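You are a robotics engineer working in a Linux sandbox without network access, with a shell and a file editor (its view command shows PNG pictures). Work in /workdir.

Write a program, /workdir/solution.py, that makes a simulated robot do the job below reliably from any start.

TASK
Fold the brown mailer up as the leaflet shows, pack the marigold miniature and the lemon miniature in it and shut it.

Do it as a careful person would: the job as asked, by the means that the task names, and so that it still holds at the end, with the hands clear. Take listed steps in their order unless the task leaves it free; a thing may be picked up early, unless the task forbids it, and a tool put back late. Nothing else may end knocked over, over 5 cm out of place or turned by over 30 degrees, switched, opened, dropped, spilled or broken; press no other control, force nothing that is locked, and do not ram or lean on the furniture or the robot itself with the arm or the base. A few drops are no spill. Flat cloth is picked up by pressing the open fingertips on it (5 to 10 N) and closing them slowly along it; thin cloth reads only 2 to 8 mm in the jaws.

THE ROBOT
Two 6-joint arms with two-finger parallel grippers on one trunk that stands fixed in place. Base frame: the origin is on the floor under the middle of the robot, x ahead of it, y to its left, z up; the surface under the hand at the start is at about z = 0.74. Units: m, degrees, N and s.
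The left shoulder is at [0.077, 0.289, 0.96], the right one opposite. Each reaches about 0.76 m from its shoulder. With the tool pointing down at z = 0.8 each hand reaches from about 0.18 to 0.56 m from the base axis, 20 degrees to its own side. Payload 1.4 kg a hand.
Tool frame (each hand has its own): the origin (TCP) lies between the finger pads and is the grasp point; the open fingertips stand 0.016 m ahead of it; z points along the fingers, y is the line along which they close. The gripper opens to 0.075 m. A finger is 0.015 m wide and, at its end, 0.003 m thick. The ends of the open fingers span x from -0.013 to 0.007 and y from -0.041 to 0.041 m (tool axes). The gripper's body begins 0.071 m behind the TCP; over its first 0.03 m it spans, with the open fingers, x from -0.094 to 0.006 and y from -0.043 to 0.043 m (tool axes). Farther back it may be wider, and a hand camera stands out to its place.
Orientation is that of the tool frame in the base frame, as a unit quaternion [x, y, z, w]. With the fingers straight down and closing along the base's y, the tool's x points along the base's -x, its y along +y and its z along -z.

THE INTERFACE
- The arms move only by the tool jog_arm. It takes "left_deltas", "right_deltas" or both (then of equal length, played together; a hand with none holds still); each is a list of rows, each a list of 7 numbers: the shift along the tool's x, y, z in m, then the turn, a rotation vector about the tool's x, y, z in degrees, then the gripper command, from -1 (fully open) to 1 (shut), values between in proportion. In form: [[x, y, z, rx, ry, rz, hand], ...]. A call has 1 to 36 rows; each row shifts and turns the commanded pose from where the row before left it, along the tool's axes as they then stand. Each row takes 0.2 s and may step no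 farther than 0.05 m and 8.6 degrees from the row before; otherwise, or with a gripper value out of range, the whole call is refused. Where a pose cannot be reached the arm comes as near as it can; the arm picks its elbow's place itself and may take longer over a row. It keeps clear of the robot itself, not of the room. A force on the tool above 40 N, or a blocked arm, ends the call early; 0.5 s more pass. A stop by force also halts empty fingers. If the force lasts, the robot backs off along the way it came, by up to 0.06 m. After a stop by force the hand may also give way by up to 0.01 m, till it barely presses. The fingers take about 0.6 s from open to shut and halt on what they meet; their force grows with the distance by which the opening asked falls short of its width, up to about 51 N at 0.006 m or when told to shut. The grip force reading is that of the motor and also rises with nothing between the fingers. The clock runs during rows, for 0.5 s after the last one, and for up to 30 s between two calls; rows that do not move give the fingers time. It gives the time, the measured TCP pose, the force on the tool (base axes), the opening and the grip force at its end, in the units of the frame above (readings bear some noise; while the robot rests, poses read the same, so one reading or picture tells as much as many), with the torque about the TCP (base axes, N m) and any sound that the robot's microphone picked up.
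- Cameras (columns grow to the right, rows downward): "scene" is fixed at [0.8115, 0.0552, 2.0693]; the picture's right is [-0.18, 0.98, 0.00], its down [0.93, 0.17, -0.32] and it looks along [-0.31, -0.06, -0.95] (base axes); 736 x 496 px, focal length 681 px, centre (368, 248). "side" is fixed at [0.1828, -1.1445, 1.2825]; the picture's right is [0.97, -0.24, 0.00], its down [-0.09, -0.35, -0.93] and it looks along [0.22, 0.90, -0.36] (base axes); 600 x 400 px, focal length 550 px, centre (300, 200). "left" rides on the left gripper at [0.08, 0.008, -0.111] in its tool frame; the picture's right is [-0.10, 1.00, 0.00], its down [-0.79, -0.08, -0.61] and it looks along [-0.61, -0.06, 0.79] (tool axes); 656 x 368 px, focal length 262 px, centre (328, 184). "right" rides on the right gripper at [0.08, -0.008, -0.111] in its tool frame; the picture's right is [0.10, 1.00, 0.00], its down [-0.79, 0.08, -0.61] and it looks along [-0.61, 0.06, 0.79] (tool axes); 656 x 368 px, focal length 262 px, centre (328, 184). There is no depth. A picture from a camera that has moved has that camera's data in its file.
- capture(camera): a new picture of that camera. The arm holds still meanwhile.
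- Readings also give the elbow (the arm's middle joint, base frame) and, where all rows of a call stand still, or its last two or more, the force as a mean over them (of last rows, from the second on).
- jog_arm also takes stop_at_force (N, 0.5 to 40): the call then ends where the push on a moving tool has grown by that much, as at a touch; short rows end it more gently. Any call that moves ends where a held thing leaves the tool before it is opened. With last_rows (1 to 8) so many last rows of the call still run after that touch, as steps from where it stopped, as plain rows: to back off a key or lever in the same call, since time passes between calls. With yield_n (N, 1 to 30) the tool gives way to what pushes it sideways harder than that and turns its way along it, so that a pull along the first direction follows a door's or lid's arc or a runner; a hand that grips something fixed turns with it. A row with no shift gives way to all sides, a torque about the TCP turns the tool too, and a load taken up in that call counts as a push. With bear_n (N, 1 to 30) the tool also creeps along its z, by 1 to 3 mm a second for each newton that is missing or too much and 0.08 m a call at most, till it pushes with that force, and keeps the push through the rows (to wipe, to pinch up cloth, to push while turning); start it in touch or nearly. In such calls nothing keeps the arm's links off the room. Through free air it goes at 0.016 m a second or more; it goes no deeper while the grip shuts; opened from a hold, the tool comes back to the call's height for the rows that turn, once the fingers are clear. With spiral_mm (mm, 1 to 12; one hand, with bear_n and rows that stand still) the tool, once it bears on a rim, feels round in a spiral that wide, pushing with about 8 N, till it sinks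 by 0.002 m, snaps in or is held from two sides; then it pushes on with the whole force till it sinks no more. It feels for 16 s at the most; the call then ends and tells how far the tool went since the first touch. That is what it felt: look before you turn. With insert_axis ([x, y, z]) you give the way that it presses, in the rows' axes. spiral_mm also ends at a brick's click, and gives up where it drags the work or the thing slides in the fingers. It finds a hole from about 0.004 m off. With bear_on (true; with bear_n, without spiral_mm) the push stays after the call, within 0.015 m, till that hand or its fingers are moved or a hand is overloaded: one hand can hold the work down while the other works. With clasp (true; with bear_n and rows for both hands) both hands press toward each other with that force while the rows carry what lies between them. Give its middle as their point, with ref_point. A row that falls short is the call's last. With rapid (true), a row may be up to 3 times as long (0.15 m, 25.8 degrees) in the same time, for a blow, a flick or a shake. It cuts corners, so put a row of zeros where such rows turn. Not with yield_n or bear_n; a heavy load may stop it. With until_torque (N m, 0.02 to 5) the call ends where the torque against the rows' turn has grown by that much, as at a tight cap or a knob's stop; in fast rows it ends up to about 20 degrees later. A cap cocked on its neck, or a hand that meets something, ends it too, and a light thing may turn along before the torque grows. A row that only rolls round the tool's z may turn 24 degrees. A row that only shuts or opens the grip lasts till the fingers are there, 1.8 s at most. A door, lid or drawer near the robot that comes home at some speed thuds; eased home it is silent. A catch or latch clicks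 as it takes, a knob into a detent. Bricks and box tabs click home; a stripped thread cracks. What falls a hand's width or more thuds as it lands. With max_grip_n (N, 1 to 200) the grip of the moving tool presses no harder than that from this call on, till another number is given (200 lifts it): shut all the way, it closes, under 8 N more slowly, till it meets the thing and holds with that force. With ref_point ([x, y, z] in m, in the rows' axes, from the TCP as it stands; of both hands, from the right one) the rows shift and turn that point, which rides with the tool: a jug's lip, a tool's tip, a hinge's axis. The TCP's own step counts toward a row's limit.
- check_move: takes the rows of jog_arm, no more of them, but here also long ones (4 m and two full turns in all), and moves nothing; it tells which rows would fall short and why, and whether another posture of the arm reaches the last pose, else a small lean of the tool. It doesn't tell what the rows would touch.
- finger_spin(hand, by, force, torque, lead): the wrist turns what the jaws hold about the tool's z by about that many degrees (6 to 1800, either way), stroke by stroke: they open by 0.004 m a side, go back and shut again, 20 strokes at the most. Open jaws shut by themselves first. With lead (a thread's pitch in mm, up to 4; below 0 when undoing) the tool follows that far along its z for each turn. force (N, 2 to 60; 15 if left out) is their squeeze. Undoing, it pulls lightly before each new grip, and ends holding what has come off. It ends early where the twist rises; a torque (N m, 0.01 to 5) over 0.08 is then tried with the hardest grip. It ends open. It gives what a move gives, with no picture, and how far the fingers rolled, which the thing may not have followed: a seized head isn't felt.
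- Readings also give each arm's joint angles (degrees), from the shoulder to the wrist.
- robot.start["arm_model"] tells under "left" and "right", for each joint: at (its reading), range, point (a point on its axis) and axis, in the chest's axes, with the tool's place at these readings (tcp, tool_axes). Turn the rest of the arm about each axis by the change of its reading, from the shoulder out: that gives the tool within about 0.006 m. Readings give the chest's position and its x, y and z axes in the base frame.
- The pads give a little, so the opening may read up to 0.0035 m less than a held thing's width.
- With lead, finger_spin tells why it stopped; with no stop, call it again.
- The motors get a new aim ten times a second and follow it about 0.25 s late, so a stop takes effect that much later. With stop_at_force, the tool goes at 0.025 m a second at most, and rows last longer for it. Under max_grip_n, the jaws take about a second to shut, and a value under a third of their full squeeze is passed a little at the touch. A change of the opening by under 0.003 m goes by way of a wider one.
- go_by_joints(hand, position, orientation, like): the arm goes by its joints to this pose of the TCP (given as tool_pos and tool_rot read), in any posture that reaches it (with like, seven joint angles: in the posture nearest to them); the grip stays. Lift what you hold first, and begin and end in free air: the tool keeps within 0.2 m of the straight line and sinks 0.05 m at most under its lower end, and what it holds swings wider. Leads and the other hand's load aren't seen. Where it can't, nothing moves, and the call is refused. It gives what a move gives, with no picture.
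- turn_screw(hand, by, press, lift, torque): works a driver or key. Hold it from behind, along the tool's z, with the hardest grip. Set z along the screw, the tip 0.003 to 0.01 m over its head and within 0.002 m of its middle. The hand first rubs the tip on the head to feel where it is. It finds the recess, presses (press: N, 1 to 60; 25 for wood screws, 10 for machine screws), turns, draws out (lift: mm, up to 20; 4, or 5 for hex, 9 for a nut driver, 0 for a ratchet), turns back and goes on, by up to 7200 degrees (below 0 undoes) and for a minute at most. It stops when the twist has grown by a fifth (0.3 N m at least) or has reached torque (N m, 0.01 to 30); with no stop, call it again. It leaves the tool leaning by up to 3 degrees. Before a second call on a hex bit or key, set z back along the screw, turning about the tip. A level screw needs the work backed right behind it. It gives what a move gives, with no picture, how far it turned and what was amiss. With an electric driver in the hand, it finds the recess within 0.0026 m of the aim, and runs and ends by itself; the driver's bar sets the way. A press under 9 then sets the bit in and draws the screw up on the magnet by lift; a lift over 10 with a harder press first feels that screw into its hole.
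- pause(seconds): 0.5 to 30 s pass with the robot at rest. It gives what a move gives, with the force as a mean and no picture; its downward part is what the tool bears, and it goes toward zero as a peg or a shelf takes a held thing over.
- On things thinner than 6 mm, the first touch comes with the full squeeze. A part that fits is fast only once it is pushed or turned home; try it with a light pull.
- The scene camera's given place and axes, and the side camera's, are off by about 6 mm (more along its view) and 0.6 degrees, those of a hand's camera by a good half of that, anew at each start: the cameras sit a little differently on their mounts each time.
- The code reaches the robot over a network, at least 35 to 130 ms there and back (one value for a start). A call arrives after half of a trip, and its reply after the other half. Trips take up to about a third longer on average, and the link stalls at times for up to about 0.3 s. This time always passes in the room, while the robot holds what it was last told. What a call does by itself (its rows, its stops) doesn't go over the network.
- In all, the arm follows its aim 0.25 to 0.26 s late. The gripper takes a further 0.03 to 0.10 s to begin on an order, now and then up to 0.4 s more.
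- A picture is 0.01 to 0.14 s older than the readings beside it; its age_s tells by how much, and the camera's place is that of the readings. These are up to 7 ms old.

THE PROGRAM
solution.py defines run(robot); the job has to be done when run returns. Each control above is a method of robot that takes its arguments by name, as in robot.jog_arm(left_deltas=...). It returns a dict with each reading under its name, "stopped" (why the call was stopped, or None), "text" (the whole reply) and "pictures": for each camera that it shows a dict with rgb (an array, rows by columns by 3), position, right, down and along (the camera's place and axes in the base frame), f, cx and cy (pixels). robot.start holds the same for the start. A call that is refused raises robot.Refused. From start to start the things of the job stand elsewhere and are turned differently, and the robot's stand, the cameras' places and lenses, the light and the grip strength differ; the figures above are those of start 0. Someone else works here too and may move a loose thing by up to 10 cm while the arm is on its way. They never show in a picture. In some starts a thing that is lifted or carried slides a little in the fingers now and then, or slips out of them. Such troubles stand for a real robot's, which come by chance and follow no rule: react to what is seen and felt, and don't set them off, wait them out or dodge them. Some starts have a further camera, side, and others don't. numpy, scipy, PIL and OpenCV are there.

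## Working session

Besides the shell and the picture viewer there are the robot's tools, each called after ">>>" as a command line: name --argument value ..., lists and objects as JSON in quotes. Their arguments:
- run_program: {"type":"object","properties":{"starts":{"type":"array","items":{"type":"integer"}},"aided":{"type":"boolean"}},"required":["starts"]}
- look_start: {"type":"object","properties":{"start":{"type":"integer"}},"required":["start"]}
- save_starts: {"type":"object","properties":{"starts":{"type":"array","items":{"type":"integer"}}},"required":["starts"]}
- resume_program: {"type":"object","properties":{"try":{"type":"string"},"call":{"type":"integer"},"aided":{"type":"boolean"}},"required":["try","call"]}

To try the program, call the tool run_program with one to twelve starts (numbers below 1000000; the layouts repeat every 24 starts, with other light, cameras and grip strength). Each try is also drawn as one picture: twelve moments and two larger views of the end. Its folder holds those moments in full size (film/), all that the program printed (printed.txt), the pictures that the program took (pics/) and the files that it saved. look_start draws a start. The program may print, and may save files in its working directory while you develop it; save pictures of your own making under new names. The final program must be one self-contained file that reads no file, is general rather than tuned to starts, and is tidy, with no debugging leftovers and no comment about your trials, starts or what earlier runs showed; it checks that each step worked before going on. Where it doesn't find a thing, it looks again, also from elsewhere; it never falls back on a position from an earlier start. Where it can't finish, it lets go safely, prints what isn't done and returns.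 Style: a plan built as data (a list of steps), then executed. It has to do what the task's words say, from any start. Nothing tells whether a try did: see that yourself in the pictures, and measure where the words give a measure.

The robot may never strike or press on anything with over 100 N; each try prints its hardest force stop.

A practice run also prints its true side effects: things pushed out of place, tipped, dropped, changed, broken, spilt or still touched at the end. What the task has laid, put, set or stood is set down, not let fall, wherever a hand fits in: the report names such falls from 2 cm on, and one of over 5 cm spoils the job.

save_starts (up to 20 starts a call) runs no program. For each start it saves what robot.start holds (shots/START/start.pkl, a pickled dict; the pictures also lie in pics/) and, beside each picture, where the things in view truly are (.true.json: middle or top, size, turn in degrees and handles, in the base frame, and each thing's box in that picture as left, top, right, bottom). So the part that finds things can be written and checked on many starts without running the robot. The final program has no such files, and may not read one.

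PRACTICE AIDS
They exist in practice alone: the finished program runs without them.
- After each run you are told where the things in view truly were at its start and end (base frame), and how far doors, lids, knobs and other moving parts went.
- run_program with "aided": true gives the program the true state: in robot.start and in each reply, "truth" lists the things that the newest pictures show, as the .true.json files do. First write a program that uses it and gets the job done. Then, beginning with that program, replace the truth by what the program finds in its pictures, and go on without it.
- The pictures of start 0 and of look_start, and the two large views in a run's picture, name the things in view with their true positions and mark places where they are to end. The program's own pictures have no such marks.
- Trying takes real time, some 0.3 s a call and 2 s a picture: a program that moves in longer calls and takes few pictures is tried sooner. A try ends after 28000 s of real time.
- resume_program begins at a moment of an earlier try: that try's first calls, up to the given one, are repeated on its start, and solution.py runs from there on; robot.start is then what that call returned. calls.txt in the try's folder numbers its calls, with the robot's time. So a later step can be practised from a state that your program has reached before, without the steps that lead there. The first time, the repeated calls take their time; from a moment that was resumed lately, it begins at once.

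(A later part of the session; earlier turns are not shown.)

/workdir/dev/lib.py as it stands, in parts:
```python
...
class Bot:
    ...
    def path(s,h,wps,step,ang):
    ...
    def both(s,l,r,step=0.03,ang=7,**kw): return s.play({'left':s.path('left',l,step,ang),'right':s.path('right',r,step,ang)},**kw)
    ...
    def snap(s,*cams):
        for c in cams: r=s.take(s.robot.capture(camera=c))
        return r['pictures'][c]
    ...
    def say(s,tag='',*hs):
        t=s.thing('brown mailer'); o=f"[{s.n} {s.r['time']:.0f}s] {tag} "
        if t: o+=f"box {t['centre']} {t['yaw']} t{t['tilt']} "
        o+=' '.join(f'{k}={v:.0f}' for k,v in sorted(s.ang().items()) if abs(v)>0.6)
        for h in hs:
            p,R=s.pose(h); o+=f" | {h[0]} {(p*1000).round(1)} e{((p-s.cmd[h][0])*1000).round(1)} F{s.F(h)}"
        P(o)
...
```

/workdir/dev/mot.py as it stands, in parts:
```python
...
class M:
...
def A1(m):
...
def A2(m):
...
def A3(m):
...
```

```bash
cd /workdir; ls; ls runs | tail -20; wc -l dev/*.py
```

```text
avg.py
dev
fitarm.py
fitkp.py
geo.py
last.sh
mont.py
off
pics
runs
shots
solution.py
start0
survey.py
top.py
v
006_start24
006_start48
007_start0
008_start0
009_start0
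010_start0
011_start0
012_start0
013_start0
013_start24
014_start0
014_start24
014_start48
014_start72
015_start0
015_start24
015_start48
016_start0
016_start24
016_start48
  127 dev/lib.py
   64 dev/mot.py
  143 dev/sim.py
  334 total
```

```bash
cd /workdir; cat dev/lib.py; cat dev/mot.py; cat off/t.py; cat solution.py
```

```text
import numpy as np, time, pickle, json, os
from scipy.spatial.transform import Rotation as Rot
np.set_printoptions(precision=4,suppress=True,linewidth=200)
A=np.array
def P(*a):
    with open('out.txt','a') as f: print(*a,file=f)
def loadlog(d):
    o=[]
    with open(d+'/log.pkl','rb') as f:
        while True:
            try: o.append(pickle.load(f))
            except EOFError: return o
HANDS=('left','right')
SG={'left':1,'right':-1}
LIM=A([[-148,173],[-88,118],[2,175],[-88,88],[2,178],[-118,118]],float)
def unit(v): v=A(v,float); return v/np.linalg.norm(v)
def rot(axis,deg): return Rot.from_rotvec(unit(axis)*np.radians(deg)).as_matrix()
def Rz(d): return rot([0,0,1],d)
def Ry(d): return rot([0,1,0],d)
def Rx(d): return rot([1,0,0],d)
def frame(z,x):
    z=unit(z); x=A(x,float); x=unit(x-z*(x@z)); return np.c_[x,np.cross(z,x),z]
def rv(R): return np.degrees(Rot.from_matrix(R).as_rotvec())
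def fk(h,q,chain=False):
    s=SG[h]; R=Rz(-s*q[0]); p=A([0.06,s*0.3,0.96])+R@[0.02,0,0]; C=[p]
    R=R@Ry(q[1]); p=p+R@[0,0,0.264]; C.append(p)
    R=R@Ry(q[2]); p=p+R@[-0.06,0,0.245]; C.append(p)
    R=R@Ry(q[3]); p=p+R@[0,0,0.0733]; C.append(p)
    R=R@Rx(-(q[4]-90)*s)@Rz(-s*q[5]); p=p+R@[0.044,0,0.167]
    return (p,R,C) if chain else (p,R)
def ik(h,p,R):
    "joint angles, and the least margin to a limit in degrees (below 0: out of reach)"
    s=SG[h]; w=A(p)-R@[0.044,0,0.167]-[0.06,s*0.3,0.96]
    az=np.degrees(np.arctan2(w[1],w[0])); Ra=Rz(-az)@R; z=Ra[:,2]
    t5=np.degrees(np.arcsin(-z[1])); ph=np.degrees(np.arctan2(z[0],z[2]))%360
    M=(Ry(ph)@Rx(t5)).T@Ra; t6=np.degrees(np.arctan2(M[1,0],M[0,0]))
    r=np.hypot(w[0],w[1])-0.02-0.0733*np.sin(np.radians(ph)); hh=w[2]-0.0733*np.cos(np.radians(ph))
    a,b=0.264,np.hypot(0.06,0.245); d=np.hypot(r,hh)
    c=(d*d-a*a-b*b)/(2*a*b); e=np.arccos(np.clip(c,-1,1))
    q2=np.degrees(np.arctan2(r,hh)-np.arctan2(b*np.sin(e),a+b*np.cos(e))); q3=np.degrees(e+np.arctan2(0.06,0.245))
    q=A([-s*az,q2,q3,ph-q2-q3,90-s*t5,-s*t6])
    m=min((q-LIM[:,0]).min(),(LIM[:,1]-q).min(),(a+b-d)*1000)
    return q,m
def interp(p0,R0,p1,R1,t):
    return p0+(p1-p0)*t, R0@Rot.from_rotvec(Rot.from_matrix(R0.T@R1).as_rotvec()*t).as_matrix()
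PARTS={'front wall':'F','back wall':'B','lid':'L','tuck flap':'T','left front ear':'lfe','right front ear':'rfe','left back ear':'lbe','right back ear':'rbe','left outer wall':'lo','left wall top':'lt','left inner wall':'li','right outer wall':'ro','right wall top':'rt','right inner wall':'ri','left lid wing':'lw','right lid wing':'rw'}
class Bot:
    def __init__(s,robot,state=None):
        s.robot=robot; s.r=dict(robot.start); s.n=0
        if 'left_tool_pos' not in s.r: s.r.update(robot.pause(seconds=0.5))
        s.cmd={h:s.pose(h) for h in HANDS}; s.g={h:(1-2*s.r[h+'_opening']/0.075) if s.r[h+'_opening']>0.002 else 1 for h in HANDS}
        s.g={h:float(np.clip(g,-1,1)) for h,g in s.g.items()}
        if state:
            run,n=state; e=[e for e in loadlog('/workdir/runs/'+run) if e['n']==n][0]; s.cmd=e['cmd']; s.n=n
            if 'g' in e: s.g=e['g']
    def pose(s,h): return A(s.r[h+'_tool_pos']),Rot.from_quat(s.r[h+'_tool_rot']).as_matrix()
    def F(s,h): return A(s.r[h+'_ft_force'])
    def take(s,r):
        s.r.update(r); s.n+=1
        if r.get('stopped'): P('   STOP:',r['stopped'])
        e={k:v for k,v in r.items() if k not in('pictures','text')}; e['cmd']=dict(s.cmd); e['n']=s.n; e['g']=dict(s.g)
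        with open('log.pkl','ab') as f: pickle.dump(e,f)
        extra=[l for l in r['text'].split('\n') if l and not l.startswith(('time','left_','right_','chest','truth','taken','stops so far')) and 'joints allow' not in l]
        if extra: P('   >>',extra)
        return r
    def path(s,h,wps,step,ang):
        p,R=s.cmd[h]; g=s.g[h]; out=[]
        for w in wps:
            p1=A(w[0],float) if w[0] is not None else p; R1=w[1] if len(w)>1 and w[1] is not None else R
            if len(w)>2 and w[2] is not None: g=w[2]
            n=int(max(1,np.ceil(np.linalg.norm(p1-p)/step-1e-6),np.ceil(np.linalg.norm(rv(R.T@R1))/ang-1e-6)))
            for i in range(1,n+1): out.append((*interp(p,R,p1,R1,i/n),g))
            p,R=p1,R1
        return out
    def play(s,paths,**kw):
        n=max(len(v) for v in paths.values())
        paths={h:v+[v[-1]]*(n-len(v)) for h,v in paths.items()}
        for h,v in paths.items():
            m=min((ik(h,p,R)[1],i) for i,(p,R,g) in enumerate(v))
            if m[0]<0: P('   UNREACHABLE',h,m,v[m[1]][0],ik(h,*v[m[1]][:2])[0].round(0))
        for k in range(0,n,36):
            args={}
            for h,v in paths.items():
                p,R=s.cmd[h]; rows=[]
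                for p1,R1,g in v[k:k+36]:
                    rows.append([float(x) for x in (*R.T@(p1-p),*rv(R.T@R1),g)]); p,R=p1,R1
                args[h+'_deltas']=rows; s.cmd[h]=(p,R); s.g[h]=g
            r=s.take(s.robot.jog_arm(**args,**kw))
            if r['stopped'] or 'out of reach' in r['text']:
                for h in paths: s.cmd[h]=s.pose(h)
                break
        return r
    def move(s,h,*wps,step=0.03,ang=7,**kw): return s.play({h:s.path(h,wps,step,ang)},**kw)
    def go(s,h,p=None,R=None,g=None,**kw): return s.move(h,(p,R,g),**kw)
    def both(s,l,r,step=0.03,ang=7,**kw): return s.play({'left':s.path('left',l,step,ang),'right':s.path('right',r,step,ang)},**kw)
    def by(s,h,d,**kw): return s.go(h,s.cmd[h][0]+A(d),**kw)
    def snap(s,*cams):
        for c in cams: r=s.take(s.robot.capture(camera=c))
        return r['pictures'][c]
    def thing(s,name):
        for t in s.r.get('truth',[]):
            if t['name']==name: return t
    def box(s):
        t=s.thing('brown mailer'); return A(t['centre']),Rz(t['yaw'])
    def ang(s):
        return {PARTS[t['name'][13:]]:t['now'] for t in s.r.get('truth',[]) if 'now' in t}
    def say(s,tag='',*hs):
        t=s.thing('brown mailer'); o=f"[{s.n} {s.r['time']:.0f}s] {tag} "
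        if t: o+=f"box {t['centre']} {t['yaw']} t{t['tilt']} "
        o+=' '.join(f'{k}={v:.0f}' for k,v in sorted(s.ang().items()) if abs(v)>0.6)
        for h in hs:
            p,R=s.pose(h); o+=f" | {h[0]} {(p*1000).round(1)} e{((p-s.cmd[h][0])*1000).round(1)} F{s.F(h)}"
        P(o)
D=frame([0,0,-1],[-1,0,0])
def touch(b,h,p,R,g=None,force=6,start=0.012,depth=0.012,step=0.002):
    "lower the TCP toward p until the upward force passes force"
    p=A(p,float); b.move(h,(p+[0,0,start+0.015],R,g),(p+[0,0,start],))
    z=start-0.005
    while z>-depth:
        b.go(h,p+[0,0,z]); f=b.F(h)[2]
        if f>force: break
        z-=step if f<4 else max(0.001,(force+0.5-f)/1800)
    return z

def resync(b,h,p,R):
    b.take(b.robot.go_by_joints(hand=h,position=[float(x) for x in p],orientation=[float(x) for x in Rot.from_matrix(R).as_quat()])); b.cmd[h]=(A(p,float),R)
def variant(): return int(os.getcwd().split('start')[-1])//24
from lib import *
import lib
cs=lambda d:(np.cos(np.radians(d)),np.sin(np.radians(d)))
def att(lu,lv,head):
    t=np.hypot(lu,lv); R=frame([0,0,-1],[*cs(head),0])
    return rot([-lv,lu,0],t)@R if t else R
OTHER={'left':'right','right':'left'}
class M:
    "motions in the box frame; u and lean are given for the right hand and mirrored for the left"
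    def __init__(s,b,fake=None): s.b=b; s.fake=fake; s.look()
    def look(s): s.c,s.B=s.b.box(); s.c[2]=0.74
    def W(s,h,u,v,z,lu=0,lv=0,head=-90,op=0,y=0):
        k=-SG[h]; R=s.B@att(k*lu,lv,head if k>0 else 180-head)
        return s.c+s.B@A([k*u,v,z])/1000-R@A([0,k*y,16])/1000,R,1-2*op/75
    def mv(s,h,*w,step=0.02,ang=7,**kw): return s.b.move(h,*[s.W(h,*x) for x in w],step=step,ang=ang,**kw)
    def mv2(s,l,r,step=0.02,**kw): return s.b.both([s.W('left',*x) for x in l],[s.W('right',*x) for x in r],step=step,**kw)
    def press(s,h,w,force,z0=0):
        b=s.b; u,v=w[:2]; z=z0+3; s.mv(h,(u,v,z0+25,*w[2:]),(u,v,z0+8,*w[2:]))
        for i in range(8):
            s.mv(h,(u,v,z,*w[2:])); f=b.F(h)[2]
            if f>force: break
            z-=2 if f<4 and force<6 else max(1,min(8,(force+1-max(f,3))/1.8))
        return z
    def log(s,tag,*hs):
        b=s.b; a=b.ang(); c,B=b.box(); d=1000*s.B.T@(c-s.c)
        o=f"[{b.n} {b.r['time']:.0f}s] {tag}: "+' '.join(f'{k}={v:.0f}' for k,v in sorted(a.items()) if abs(v)>1.5)+' | box %.0f %.0f %.0f t%.0f'%(d[0],d[1],rv(s.B.T@B)[2],b.thing('brown mailer')['tilt'])
        for h in hs: o+=' e%s F%s'%((1000*s.B.T@(b.pose(h)[0]-b.cmd[h][0])).round().astype(int),(s.B.T@b.F(h)).round().astype(int))
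        if s.fake: o+='  '+s.fake.report(); s.fake.shot(tag)
        lib.P(o)
def arc(v0,r,th,sg=-1): return v0+sg*r*cs(th)[0],r*cs(th)[1]
def A1(m):
    far=np.clip((m.c[0]-0.36)/0.13,0,1)
    HB=(10,88,38,-5-15*far,-60)
    m.mv2([(*HB[:2],90,*HB[2:])],[(30,-118,70,0,10,0)],step=0.04)
    m.press('left',HB,20,1.5); m.log('hold back','left')
    z0=m.press('right',(30,-119,0,10,0),4.5)
    m.mv('right',(30,-110+15,z0,0,10,0),step=0.005); m.log('edge','right')
    m.mv('right',(30,-95,z0+6,0,10,0),(30,-95,z0+12,0,10,0),step=0.002); m.log('lift','right')
    m.mv('right',*[(30,*arc(53.5,149,t),0,10,0) for t in(10,20,30)],step=0.008); m.log('30','right')
    m.mv('right',*[(30,*arc(53.5,149,t),0,10,0) for t in(40,50,58)],step=0.012); m.log('58','right')
    m.mv('right',(30,*arc(53.5,150,40),0,10,0),(30,*arc(53.5,158,28),0,5,0),(40,-130,85,0,0,0)); m.log('let go')
    m.mv('left',(*HB[:2],15,*HB[2:]),step=0.004); m.mv('left',(HB[0]+30,HB[1],130,*HB[2:])); m.log('free'); m.look()
def A2(m):
    far=np.clip((m.c[0]-0.36)/0.13,0,1)
    HF=(25,-86,35,0,-45); O=(45,-20-10*far,-75)
    m.mv2([(40,-60,130,*HF[2:]),(*HF[:2],40,*HF[2:])],[(150,-60,130,20,0,-45),(170,150,60,*O),(150,170,22,*O)],step=0.04)
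    m.press('left',HF,18,1.5); m.log('hold front','left')
    m.mv('right',(95,170,22,*O)); m.log('under')
    def pt(f,b,r=130):
        v,z=arc(-53.5,107,f,1); dv,dz=arc(0,r,f+b,1); return (95,v+dv,z+dz,*O)
    m.mv('right',pt(3,18),pt(10,22),pt(20,24),pt(30,25)); m.log('30','right')
    m.mv('right',pt(40,25),pt(48,25)); m.log('48','right')
    m.mv('right',pt(35,20),pt(20,16),pt(8,14)); m.log('down')
    m.mv('left',(*HF[:2],12,*HF[2:]),step=0.004); m.mv('left',(*HF[:2],50,*HF[2:])); m.log('free'); m.look()
def A3(m):
    far=np.clip((m.c[0]-0.36)/0.13,0,1)
    H=(72,-35,52,-5,-60); O=(45,-20-10*far,-75)
    m.mv('left',(*H[:2],45,*H[2:])); m.press('left',H,15,1.5); m.log('hold base','left')
    def pt(t,r,u,*o): return (u,*arc(53.5,r,t,1),*o)
    m.mv('right',pt(25,125,90,*O),pt(45,120,85,*O),pt(65,115,80,45,-10,-80)); m.log('65','right')
    m.mv('right',pt(85,105,70,42,0,-85),pt(105,95,65,38,5,-85),pt(122,88,60,32,8,-85),pt(138,82,55,25,8,-85)); m.log('138','right')
    m.mv('left',(H[0]+5,H[1],10,*H[2:]),(H[0]+90,H[1],60,*H[2:])); m.log('holder out')
    m.mv('right',pt(150,78,55,18,5,-85),pt(162,76,55,15,0,-85),step=0.01); m.log('162','right')
    m.mv('right',pt(145,80,60,25,8,-85),pt(120,90,70,35,5,-85),pt(95,100,85,42,0,-85),pt(68,105,100,45,-5,-85),pt(68,105,190,45,-5,-85)); m.log('up'); m.look()
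import sys,os; sys.path.insert(0,'/workdir/dev'); os.chdir('/workdir/off')
from sim import *
import lib,mot; lib.P=print
a=dict(x=0.41,y=0,seed=None,ang=None,only=None,views=((-25,35),),cols=4,size=330,span=0.46,err=1,minis=())
for s in sys.argv[2:]: k,v=s.split('=',1); a[k]=eval(v)
if os.path.exists('log.pkl'): os.remove('log.pkl')
r=Fake(c=(a['x'],a['y']),seed=a['seed'],ang=a['ang'],err=a['err'],minis=a['minis']); m=mot.M(Bot(r),r)
for st in sys.argv[1].split(','):
    n,*arg=st.split(':'); getattr(mot,n)(m,*arg)
if a['only']!=0: r.sheet(views=a['views'],only=a['only'],cols=a['cols'],size=a['size'],span=a['span'])
import sys; sys.path.insert(0,'/workdir/dev')
from lib import *
cs=lambda d:(np.cos(np.radians(d)),np.sin(np.radians(d)))
def run(robot):
    k=variant()
    b=Bot(robot)
    b.both([([0.3,0.4,0.95],D,1)],[([0.3,-0.4,0.95],D,1)])
    b.snap('scene'); c,B=b.box(); c[2]=0.74
    W=lambda u,v,z:c+B@A([u,v,z])/1000
    RL=frame([0.0,-0.75,-1],[-0.3,0.9,0])
    side=k==0
    touch(b,'left',W(-50,0,10) if side else W(-35,30,10),RL,g=1,force=24); b.say('hold','left')
    V=[(14,25)] if side else [(20,-10),(28,-10),(14,25),(20,25),(28,25)] if k==1 else [(20,25),(25,25),(30,25)]
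    for lag,b2 in V:
        c,B=b.box(); c[2]=0.74
        if side: E=B@Rz(90); o=W(202.5,0,0); xs=-1; L=111.7
        else: E=B; o=W(55,-106.7,0); xs=1; L=53.2
        def tip(d,z,be=-10):
            R=E@Rx(be)@frame([0,0,-1],[xs,0,0]); sy=np.sign(R[:,1]@E[:,1])
            return (o+E@A([0,d,z])/1000-R@A([0,sy*0.003,0.016]),R,1)
        z0=1000*touch(b,'right',*tip(-9,0)[:2],g=1,force=4.5,start=0.008)
        def st():
            p,Rm=b.pose('right'); q=1000*E.T@(p+Rm@A([0,np.sign(Rm[:,1]@E[:,1])*0.003,0.016])-o); a=b.ang()
            h=a.get('F',0) if not side else (a.get('ro',0),a.get('rt',0),a.get('ri',0))
            return '[d%.1f z%.1f a%s f%.0f] '%(q[1],q[2],h,b.F('right')[2])
        s=f'lag{lag} b2 {b2} z0={z0:.0f} '+st()
        b.move('right',tip(lag,z0),step=0.005); s+=st()
        b.move('right',tip(lag,z0+9),step=0.002); s+=st()
        b.move('right',tip(lag,z0+12,(b2-10)/2),step=0.002,ang=5); s+=st()
        b.move('right',tip(lag+1,z0+16,b2),step=0.002,ang=5); s+=st()
        b.move('right',tip(lag+2,z0+22,b2),step=0.002); s+=st()
        if k!=1 and (side or b.ang().get('F',0)>8):
            P(s)
            arc=lambda th,r:tip(L-r*cs(th)[0],r*cs(th)[1],b2)
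            r=L*0.7
            if side: b.move('right',arc(15,L-14),arc(25,L-14),step=0.004); P(st())
            for th in (30,45,60,75,90,105,120,135,150):
                b.move('right',arc(th,r),step=0.006); s='th%d '%th+st()
                if th in(45,90,120): b.snap('side')
                b.move('right',arc(th-20,r+3),arc(max(th-45,5),r+12),step=0.01); s+=st()
                if th>60:
                    b.move('right',arc(th-65,r+12),step=0.015); s+=st()
                P(s)
            b.take(robot.pause(seconds=10)); P(st()); return
        b.move('right',tip(-15,z0+22,b2)); s+=st()
        P(s); P('      box',1000*(b.box()[0]-c)[:2])
        if b.ang().get('F',0)>0.5 or b.ang().get('ri',0)>0.4:
            b.move('right',tip(-15,40),tip(14,40)); touch(b,'right',*tip(14,0)[:2],force=6); b.move('right',tip(14,15),tip(-15,15)); P('      flat',st())
```

```bash
cd /workdir; cat dev/sim.py; ls start0/pics; cat last.sh
```

```text
"offline stand-in for the robot: own arm + box model, for designing motions"
import numpy as np, mujoco, cv2, copy
from lib import *
def mir(P): return [(-u,v) for u,v in P]
def flip(P): return [(u,-v) for u,v in P]
def rect(u,v0,v1): return [(-u,v0),(u,v0),(u,v1),(-u,v1)]
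EAR=[(88.3,55.5),(135,55.5),(138,59),(138,89.5),(112,104.5),(88.3,106.3)]
WING=[(82.4,109.5),(95,113),(106,121),(116,133),(123,144),(129,156),(129,192),(82.4,208.5)]
TUCK=[(-78.5,212.1),(78.5,212.1),(78.5,242),(73,255),(60,261),(-60,261),(-73,255),(-78.5,242)]
PAN={'base':(None,None,None,[(-90,-53),(90,-53),(90,53),(-90,53)],0),
 'F':('base',(0,-53.5),(-1,0),rect(88.3,-106.7,-53.5),176),'B':('base',(0,53.5),(1,0),rect(88.3,53.5,107.6),176),
 'L':('B',(0,107.6),(1,0),rect(82.4,107.6,212.1),165),'T':('L',(0,212.1),(1,0),TUCK,157)}
for s,k in((1,'r'),(-1,'l')):
    m=(lambda P:P) if s>0 else mir
    PAN[k+'fe']=('F',(s*88.3,0),(0,-s),m(flip(EAR)),51); PAN[k+'be']=('B',(s*88.3,0),(0,-s),m(EAR),51); PAN[k+'w']=('L',(s*82.4,0),(0,-s),m(WING),100)
    PAN[k+'o']=('base',(s*90.8,0),(0,-s),m([(90.8,-54.3),(144.9,-54.3),(144.9,54.3),(90.8,54.3)]),107)
    PAN[k+'t']=(k+'o',(s*144.9,0),(0,-s),m([(144.9,-52),(149.5,-51.3),(149.5,51.3),(144.9,52)]),104)
    PAN[k+'i']=(k+'t',(s*149.5,0),(0,-s),m([(149.5,-51),(202.3,-48.5),(202.3,48.5),(149.5,51)]),102)
TH=1.5
FING=[(x,y,z) for z,x0,t in((16,-7,3),(-10,-24,7),(-71,-90,20)) for x in(x0,6) for y in(0,t)]
f=lambda P:' '.join('%.5f'%(x/1000) for p in P for x in p)
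def xml(c,yaw,mu,minis):
    assets=''
    def body(n):
        nonlocal assets
        par,pv,ax,poly,ln=PAN[n]; assets+=f'<mesh name="{n}" vertex="{f([(u,v,z) for u,v in poly for z in(-TH/2,TH/2)])}"/>'
        j='<freejoint/>' if par is None else f'<joint name="{n}" pos="{f([(*pv,0)])}" axis="{ax[0]} {ax[1]} 0" range="-30 178" limited="true" armature="4e-6" damping="{ln*1.5e-5}" frictionloss="{ln*5e-5}"/>'
        at=f'pos="{c[0]} {c[1]} {0.74+TH/2000}" euler="0 0 {yaw}"' if par is None else ''
        return f'<body name="{n}" {at}>{j}<geom name="{n}" type="mesh" mesh="{n}" density="330" friction="{mu}"/>'+''.join(body(k) for k in PAN if PAN[k][0]==n)+'</body>'
    box=body('base'); arms=''; act=''
    for s in(1,-1): assets+=f'<mesh name="fing{s}" vertex="{f([(x,s*y,z) for x,y,z in FING])}"/>'
    for h in HANDS:
        s=SG[h]; ct='contype="2" conaffinity="1"'; G='gravcomp="1"'; I=lambda m:f'<inertial pos="0 0 0.05" mass="{m}" diaginertia="0.002 0.002 0.002"/>'
        J=lambda i,ax,fr:f'<joint name="{h}{i}" axis="{ax}" frictionloss="{fr}" armature="0.03"/>'
        fing=''.join(f'<body {G}><joint name="{h}f{k}" type="slide" axis="0 {k} 0" armature="0.3" damping="30"/><geom name="{h[0]}.fing{k}" type="mesh" mesh="fing{k}" mass="0.03" friction="0.9" {ct}/></body>' for k in(1,-1))
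        arms+=f'''<body pos="0.06 {s*0.3} 0.96" {G}>{J(0,f"0 0 {-s}",0.4)}{I(0.2)}<body pos="0.02 0 0" {G}>{J(1,"0 1 0",0.5)}{I(0.8)}<geom name="{h[0]}.upper" type="capsule" fromto="0 0 0 0 0 0.264" size="0.035" {ct}/>
<body pos="0 0 0.264" {G}>{J(2,"0 1 0",0.5)}{I(0.6)}<geom name="{h[0]}.fore" type="capsule" fromto="-0.06 0 0 -0.06 0 0.245" size="0.033" {ct}/>
<body pos="-0.06 0 0.245" {G}>{J(3,"0 1 0",0.2)}{I(0.3)}<geom name="{h[0]}.j4" type="capsule" fromto="0 0 0 0 0 0.07" size="0.033" {ct}/><geom name="{h[0]}.j5" type="capsule" fromto="0 0 0.0733 -0.055 0 0.0733" size="0.03" {ct}/>
<body pos="0 0 0.0733" {G}>{J(4,f"{-s} 0 0",0.08)}{I(0.2)}<body {G}>{J(5,f"0 0 {-s}",0.05)}{I(0.3)}<body name="{h}" pos="0.044 0 0.167" {G}><body name="{h}true" {G}>{I(0.01)}
<geom name="{h[0]}.slab" type="box" pos="-0.044 0 -0.086" size="0.05 0.043 0.015" {ct}/><geom name="{h[0]}.motor" type="cylinder" pos="-0.044 0 -0.14" size="0.032 0.04" {ct}/>
<geom name="{h[0]}.cam" type="box" pos="0.086 {s*0.008} -0.119" size="0.012 0.012 0.012" {ct}/><geom name="{h[0]}.stalk" type="capsule" fromto="-0.02 0 -0.125 0.08 {s*0.008} -0.122" size="0.004" {ct}/>{fing}</body></body></body></body></body></body></body></body>'''
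        act+=''.join(f'<position joint="{h}{i}" kp="{kp}" kv="{kv}"/>' for i,(kp,kv) in enumerate(((100,5),(300,12),(300,12),(35,2),(20,1),(12,1))))
        act+=''.join(f'<position name="{h}f{k}" joint="{h}f{k}" kp="17000" forcerange="-51 51"/>' for k in(1,-1))
    ms=''.join(f'<body name="m{i}" pos="{p[0]} {p[1]} 0.748" euler="0 0 {p[2]}"><freejoint/><geom name="m{i}" type="box" size="0.026 0.037 0.008" mass="0.03" friction="0.6"/></body>' for i,p in enumerate(minis))
    eq=''.join(f'<joint name="lock{k}" joint1="{k}" polycoef="1.5708 0 0 0 0" active="false"/>' for k in('ro','rt','ri','lo','lt','li'))
    return f'''<mujoco><option timestep="0.001" integrator="implicitfast" cone="elliptic" impratio="5"/><default><geom solref="0.003 1" solimp="0.97 0.995 0.0005"/></default><asset>{assets}</asset>
<worldbody><geom name="table" type="plane" size="2 2 1" pos="0 0 0.74" friction="0.4" conaffinity="3"/>{box}{ms}{arms}</worldbody><actuator>{act}</actuator><equality>{eq}</equality></mujoco>'''
NAME={v:k for k,v in PARTS.items()}
class Fake:
    class Refused(Exception): pass
    def __init__(s,c=(0.41,0.0),yaw=-90,seed=None,ang=None,err=1.0,minis=()):
        rng=np.random.default_rng(seed); s.rng=rng; e=0 if seed is None else err
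        s.m=m=mujoco.MjModel.from_xml_string(xml(c,yaw,0.45+e*rng.uniform(-.1,.15),minis)); s.d=d=mujoco.MjData(m)
        s.K=[k for k in PAN if k!='base']; s.qa=A([m.joint(k).qposadr[0] for k in s.K]); s.ji=A([m.joint(k).id for k in s.K]); s.ln=A([PAN[k][4] for k in s.K])/1000
        s.mx=np.zeros(len(s.K)); s.th0=np.zeros(len(s.K)); s.ratio=0.555*(1+e*rng.uniform(-.05,.05)); s.cmd={}; s.g={}; s.touch={}; s.gap=(9,''); s.snaps=[]; s.marg=(999,)
        for k,a in (ang or {}).items():
            i=s.K.index(k); s.mx[i]=a/s.ratio+7 if a>0 else 0; s.th0[i]=a; d.qpos[s.qa[i]]=np.radians(a)
        s.aq={h:A([m.joint(h+str(i)).qposadr[0] for i in range(6)]) for h in HANDS}; s.av={h:A([m.joint(h+str(i)).dofadr[0] for i in range(6)]) for h in HANDS}
        for n,h in enumerate(HANDS):
            s.cmd[h]=(A([0.3,SG[h]*0.35,0.97]),D); s.g[h]=1; q=s.q(h,*s.cmd[h]); d.qpos[s.aq[h]]=q; d.ctrl[8*n:8*n+6]=q
            m.body(h+'true').pos[:]=e*rng.normal(size=3)*[0.002,0.002,0.001]; m.body(h+'true').quat[:]=np.roll(Rot.from_rotvec(e*rng.normal(size=3)*0.04).as_quat(),1)
        s.aim=d.ctrl.copy(); s.run(0.3); s.start=s.reply()
    def q(s,h,p,R):
        q,mg=ik(h,p,R); s.marg=min(s.marg,(round(float(mg)),h[0],*[int(x) for x in q])); q=np.clip(q,LIM[:,0],LIM[:,1]); q[4]-=90; return np.radians(q)
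    def crease(s):
        a=np.degrees(s.d.qpos[s.qa]); s.mx=np.maximum(s.mx,a); mx=np.maximum(s.mx,10); top=np.maximum(0,s.ratio*(mx-7)*np.clip((mx-10)/5,0,1)); w=mx-top
        s.th0=np.clip(s.th0,a-w,a+w); s.th0=np.minimum(s.th0,top); s.m.jnt_stiffness[s.ji]=0.8*s.ln*(1+0.002*mx)/np.radians(w); s.m.qpos_spring[s.qa]=np.radians(s.th0)
        A_=dict(zip(s.K,a))
        for n,k in enumerate('rl'):
            if abs(A_[k+'o']-90)<7 and abs(A_[k+'o']+A_[k+'t']+A_[k+'i']-270)<4 and A_[k+'t']>55: s.d.eq_active[3*n:3*n+3]=1
    def run(s,T):
        m,d=s.m,s.d
        for i in range(int(round(T/0.005))):
            k=np.tile([0.035]*6+[0.03]*2,2); d.ctrl[:]+=(s.aim-d.ctrl)*k; s.crease(); mujoco.mj_step(m,d,5)
            if i%10==0:
                for j,c in enumerate(d.contact):
                    a,b=m.geom(c.geom1).name,m.geom(c.geom2).name
                    if '.' in a or '.' in b:
                        F=np.zeros(6); mujoco.mj_contactForce(m,d,j,F); key=':'.join(sorted((a,b),key=lambda x:'.' not in x)).replace('fing1','f').replace('fing-1','f'); s.touch[key]=max(s.touch.get(key,0),F[0])
    def hands_gap(s):
        G={h:[i for i in range(s.m.ngeom) if s.m.geom(i).name.startswith(h+'.')] for h in 'lr'}
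        return min((round(1000*(mujoco.mj_geomDistance(s.m,s.d,a,b,0.12,None) or 0.12)),s.m.geom(a).name+'/'+s.m.geom(b).name) for a in G['l'] for b in G['r'])
    def jog_arm(s,left_deltas=None,right_deltas=None,max_grip_n=None,**kw):
        rows={h:r for h,r in(('left',left_deltas),('right',right_deltas)) if r}
        for h in rows:
            if max_grip_n:
                for k in(1,-1): s.m.actuator(f'{h}f{k}').forcerange[0]=-min(51,max_grip_n)
        for i in range(len(next(iter(rows.values())))):
            for half in(0,1):
                for h,r in rows.items():
                    p,R=s.cmd[h]; x=A(r[i]); n=8*HANDS.index(h); t=0.5+half/2
                    c=(p+R@x[:3]*t,R@Rot.from_rotvec(np.radians(x[3:6])*t).as_matrix()); s.aim[n:n+6]=s.q(h,*c); s.aim[n+6:n+8]=0.0375*(1-x[6])/2-(0.003 if x[6]>=1 else 0)*(s.opening(h)>0.0005)
                    if half: s.cmd[h]=c
                s.run(0.1)
            g=s.hands_gap(); s.gap=min(s.gap,g) if s.gap[1] else g
        s.run(0.5); return s.reply()
    def opening(s,h): return float(sum(s.d.joint(f'{h}f{k}').qpos[0] for k in(1,-1)))
    def pause(s,seconds): s.run(seconds); return s.reply()
    def capture(s,camera): r=s.reply(); r['pictures']={camera:None}; return r
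    def reply(s):
        m,d=s.m,s.d; r={'time':d.time,'stopped':None,'text':'','pictures':{}}
        for n,h in enumerate(HANDS):
            b=d.body(h); r[h+'_tool_pos']=b.xpos.copy(); r[h+'_tool_rot']=np.roll(b.xquat,-1); r[h+'_opening']=max(0,s.opening(h)); r[h+'_grasp_force']=abs(d.actuator_force[8*n+6])
            Jp,Jr=np.zeros((3,m.nv)),np.zeros((3,m.nv)); mujoco.mj_jacBody(m,d,Jp,Jr,b.id); J=np.vstack([Jp,Jr])[:,s.av[h]]
            r[h+'_ft_force']=-np.linalg.lstsq(J.T,d.actuator_force[8*n:8*n+6],rcond=1e-3)[0][:3].round(1)
        b=d.body('base'); R=b.xmat.reshape(3,3)
        r['truth']=[{'name':'brown mailer','centre':[round(float(x),4) for x in b.xpos],'yaw':round(float(np.degrees(np.arctan2(R[1,0],R[0,0]))),1),'tilt':round(float(np.degrees(np.arccos(min(1,R[2,2])))))}]
        r['truth']+=[{'name':'brown mailer '+NAME[k],'now':round(float(np.degrees(d.qpos[q])),1)} for k,q in zip(s.K,s.qa)]
        return r
    def report(s):
        o=' '.join(f'{k}={v:.0f}' for k,v in s.touch.items())+f' | gap{s.gap[0]} lim{s.marg}'; s.touch={}; s.gap=(9,''); s.marg=(999,); return o
    def shapes(s):
        from scipy.spatial import ConvexHull
        m,d=s.m,s.d; out=[]
        for i in range(m.ngeom):
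            g=m.geom(i); t=g.type[0]; z=g.size
            if t==0 or g.name[2:] in('upper',): continue
            if t==7: k=g.dataid[0]; V=m.mesh_vert[m.mesh_vertadr[k]:m.mesh_vertadr[k]+m.mesh_vertnum[k]]
            elif t==6: V=A([[a,b,c] for a in(-1,1) for b in(-1,1) for c in(-1,1)])*z
            else: V=A([[z[0]*np.cos(a),z[0]*np.sin(a),c*z[1]] for a in np.arange(10)*0.628 for c in(-1,1)])
            V=V@d.geom_xmat[i].reshape(3,3).T+d.geom_xpos[i]; H=ConvexHull(V)
            out.append((V,H.simplices,H.equations[:,:3],(150,90,80) if g.name[:2]=='l.' else (80,130,80) if g.name[:2]=='r.' else (200,200,255) if g.name[0]=='m' else (110,170,220)))
        return out
    def shot(s,tag=''): s.snaps.append((tag,s.shapes(),s.d.body('base').xpos.copy()))
    def sheet(s,path='/workdir/v/a.jpg',views=((-25,35),),cols=4,size=360,span=0.46,only=None):
        T=[]
        for tag,sh,c in (s.snaps if only is None else [s.snaps[i] for i in only]):
            for az,el in views:
                a,e=np.radians([az,el]); al=A([np.cos(a)*np.cos(e),-np.sin(a)*np.cos(e),-np.sin(e)]); rt=unit(np.cross(al,[0,0,1])); dn=np.cross(al,rt)
                im=np.full((size,size,3),235,'u1'); Z=np.full((size,size),9.0)
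                for V,S,N,col in sh:
                    Q=(V-c-[0.02,0,0.06])@np.c_[rt,dn,al]; px=Q[:,:2]*size/span+size/2
                    for tri,n in zip(S,N):
                        if n@al>-1e-3: continue
                        x0,y0=np.clip(px[tri].min(0).astype(int),0,size); x1,y1=np.clip(px[tri].max(0).astype(int)+2,0,size)
                        if x1<=x0 or y1<=y0: continue
                        mk=np.zeros((y1-y0,x1-x0),'u1'); cv2.fillConvexPoly(mk,((px[tri]-[x0,y0])*16).astype('i4'),1,shift=4)
                        try: w=np.linalg.solve(np.c_[px[tri],np.ones(3)],Q[tri,2])
                        except Exception: continue
                        zz=np.clip(w[0]*np.arange(x0,x1)[None]+w[1]*np.arange(y0,y1)[:,None]+w[2],Q[tri,2].min(),Q[tri,2].max()); k=(mk>0)&(zz<Z[y0:y1,x0:x1])
                        Z[y0:y1,x0:x1][k]=zz[k]; im[y0:y1,x0:x1][k]=np.clip(A(col)*(0.75+0.35*(n@unit([-0.5,-0.3,0.8]))),0,255)
                im[np.abs(cv2.Laplacian(np.minimum(Z,1),cv2.CV_64F))>0.004]=40; cv2.putText(im,tag,(4,14),0,0.45,(0,0,200),1); T.append(im)
        T+=[T[0]*0]*(-len(T)%cols); cv2.imwrite(path,np.vstack([np.hstack(T[i:i+cols]) for i in range(0,len(T),cols)]))
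000_left.json
000_left.png
000_right.json
000_right.png
000_scene.json
000_scene.png
000_side.json
000_side.png
#!/bin/bash
ls -d /workdir/runs/* | sort | tail -1
```

View /workdir/start0/pics/000_scene.png

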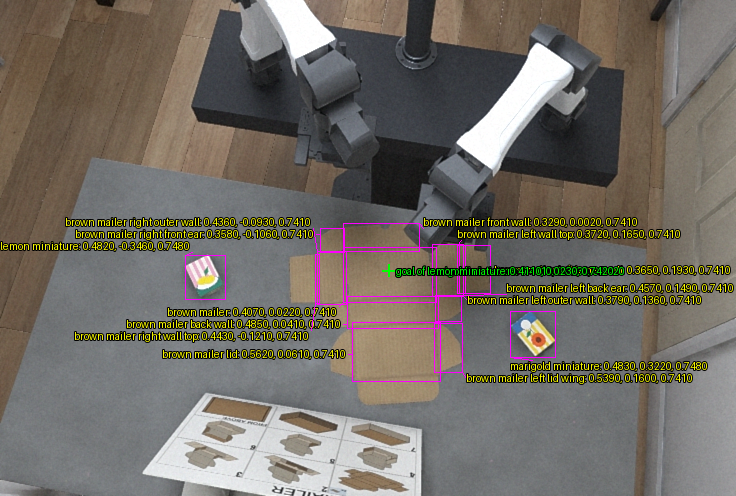

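View /workdir/start0/pics/000_side.png

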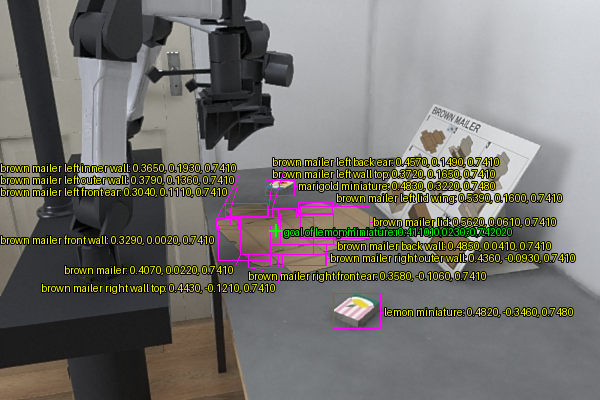

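```bash
cd /workdir; cat > solution.py <<'E'
import sys; sys.path.insert(0,'/workdir/dev')
from mot import *
def run(robot):
    b=Bot(robot)
    b.both([([0.3,0.4,0.95],D,1)],[([0.3,-0.4,0.95],D,1)])
    b.snap('scene'); m=M(b); b.say('start')
    A1(m); b.snap('side')
    A2(m); b.snap('side')
    A3(m); b.snap('side')
E
python - <<'E'
import json,glob
for i in range(24):
    t=json.load(open(glob.glob(f'/workdir/shots/{i}/**/*scene*.true.json',recursive=True)[0]))['things']
    o=''
    for x in t:
        if x['name'] in('brown mailer','lemon miniature','marigold miniature'): o+=f" {x['name'][:5]} {x.get('centre',x.get('top'))[:2]} {x.get('yaw')}"
    print(i,o, 'side' if glob.glob(f'/workdir/shots/{i}/**/*side*.png',recursive=True) else '')
E
```

```text
0  brown [0.407, 0.022] -76.0 marig [0.483, 0.322] -43.0 lemon [0.482, -0.346] 129.0 side
1  brown [0.503, -0.051] -53.0 marig [0.434, 0.288] 136.0 lemon [0.513, -0.344] -2.0 side
2  brown [0.476, 0.084] -109.0 marig [0.52, 0.394] 122.0 lemon [0.527, -0.284] -139.0 side
3  brown [0.482, -0.013] 46.0 marig [0.438, 0.36] -165.0 lemon [0.501, -0.237] -95.0 side
4  brown [0.454, 0.009] -48.0 marig [0.494, 0.405] 73.0 lemon [0.462, -0.319] -31.0 side
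5  brown [0.448, 0.084] -106.0 marig [0.582, 0.341] -8.0 lemon [0.504, -0.31] -82.0 side
6  brown [0.421, 0.023] -48.0 marig [0.371, 0.352] 119.0 lemon [0.361, -0.411] -116.0 side
7  brown [0.395, -0.053] -111.0 marig [0.473, 0.331] -75.0 lemon [0.493, -0.232] 100.0 side
8  brown [0.361, 0.083] -81.0 marig [0.314, 0.395] 54.0 lemon [0.48, -0.251] -134.0 side
9  brown [0.346, 0.111] -70.0 marig [0.361, 0.378] -159.0 lemon [0.484, -0.134] -76.0 side
10  brown [0.545, 0.13] 33.0 marig [0.525, 0.399] 131.0 lemon [0.53, -0.328] 91.0 side
11  brown [0.461, 0.082] -88.0 marig [0.535, 0.353] -55.0 lemon [0.469, -0.236] 50.0 side
12  brown [0.456, -0.025] -99.0 marig [0.505, 0.298] 61.0 lemon [0.582, -0.346] -21.0 side
13  brown [0.488, 0.06] -31.0 marig [0.413, 0.301] -41.0 lemon [0.463, -0.211] 159.0 side
14  brown [0.453, 0.104] -116.0 marig [0.501, 0.44] 69.0 lemon [0.416, -0.217] 54.0 side
15  brown [0.448, 0.161] -147.0 marig [0.417, 0.376] -105.0 lemon [0.537, -0.193] -67.0 side
16  brown [0.485, 0.084] 14.0 marig [0.551, 0.456] 65.0 lemon [0.546, -0.133] -178.0 side
17  brown [0.464, -0.076] -86.0 marig [0.479, 0.258] 84.0 lemon [0.525, -0.389] -166.0 side
18  brown [0.392, 0.077] -71.0 marig [0.538, 0.343] 82.0 lemon [0.5, -0.182] -153.0 side
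19  brown [0.451, 0.051] -64.0 marig [0.521, 0.352] -50.0 lemon [0.446, -0.192] 53.0 side
20  brown [0.452, -0.129] -117.0 marig [0.409, 0.238] 137.0 lemon [0.486, -0.418] -75.0 side
21  brown [0.49, 0.075] -75.0 marig [0.44, 0.344] 88.0 lemon [0.545, -0.211] 178.0 side
22  brown [0.543, 0.041] 23.0 marig [0.395, 0.348] 87.0 lemon [0.508, -0.219] -164.0 side
23  brown [0.417, 0.144] -116.0 marig [0.452, 0.406] 17.0 lemon [0.418, -0.204] 41.0 side
```

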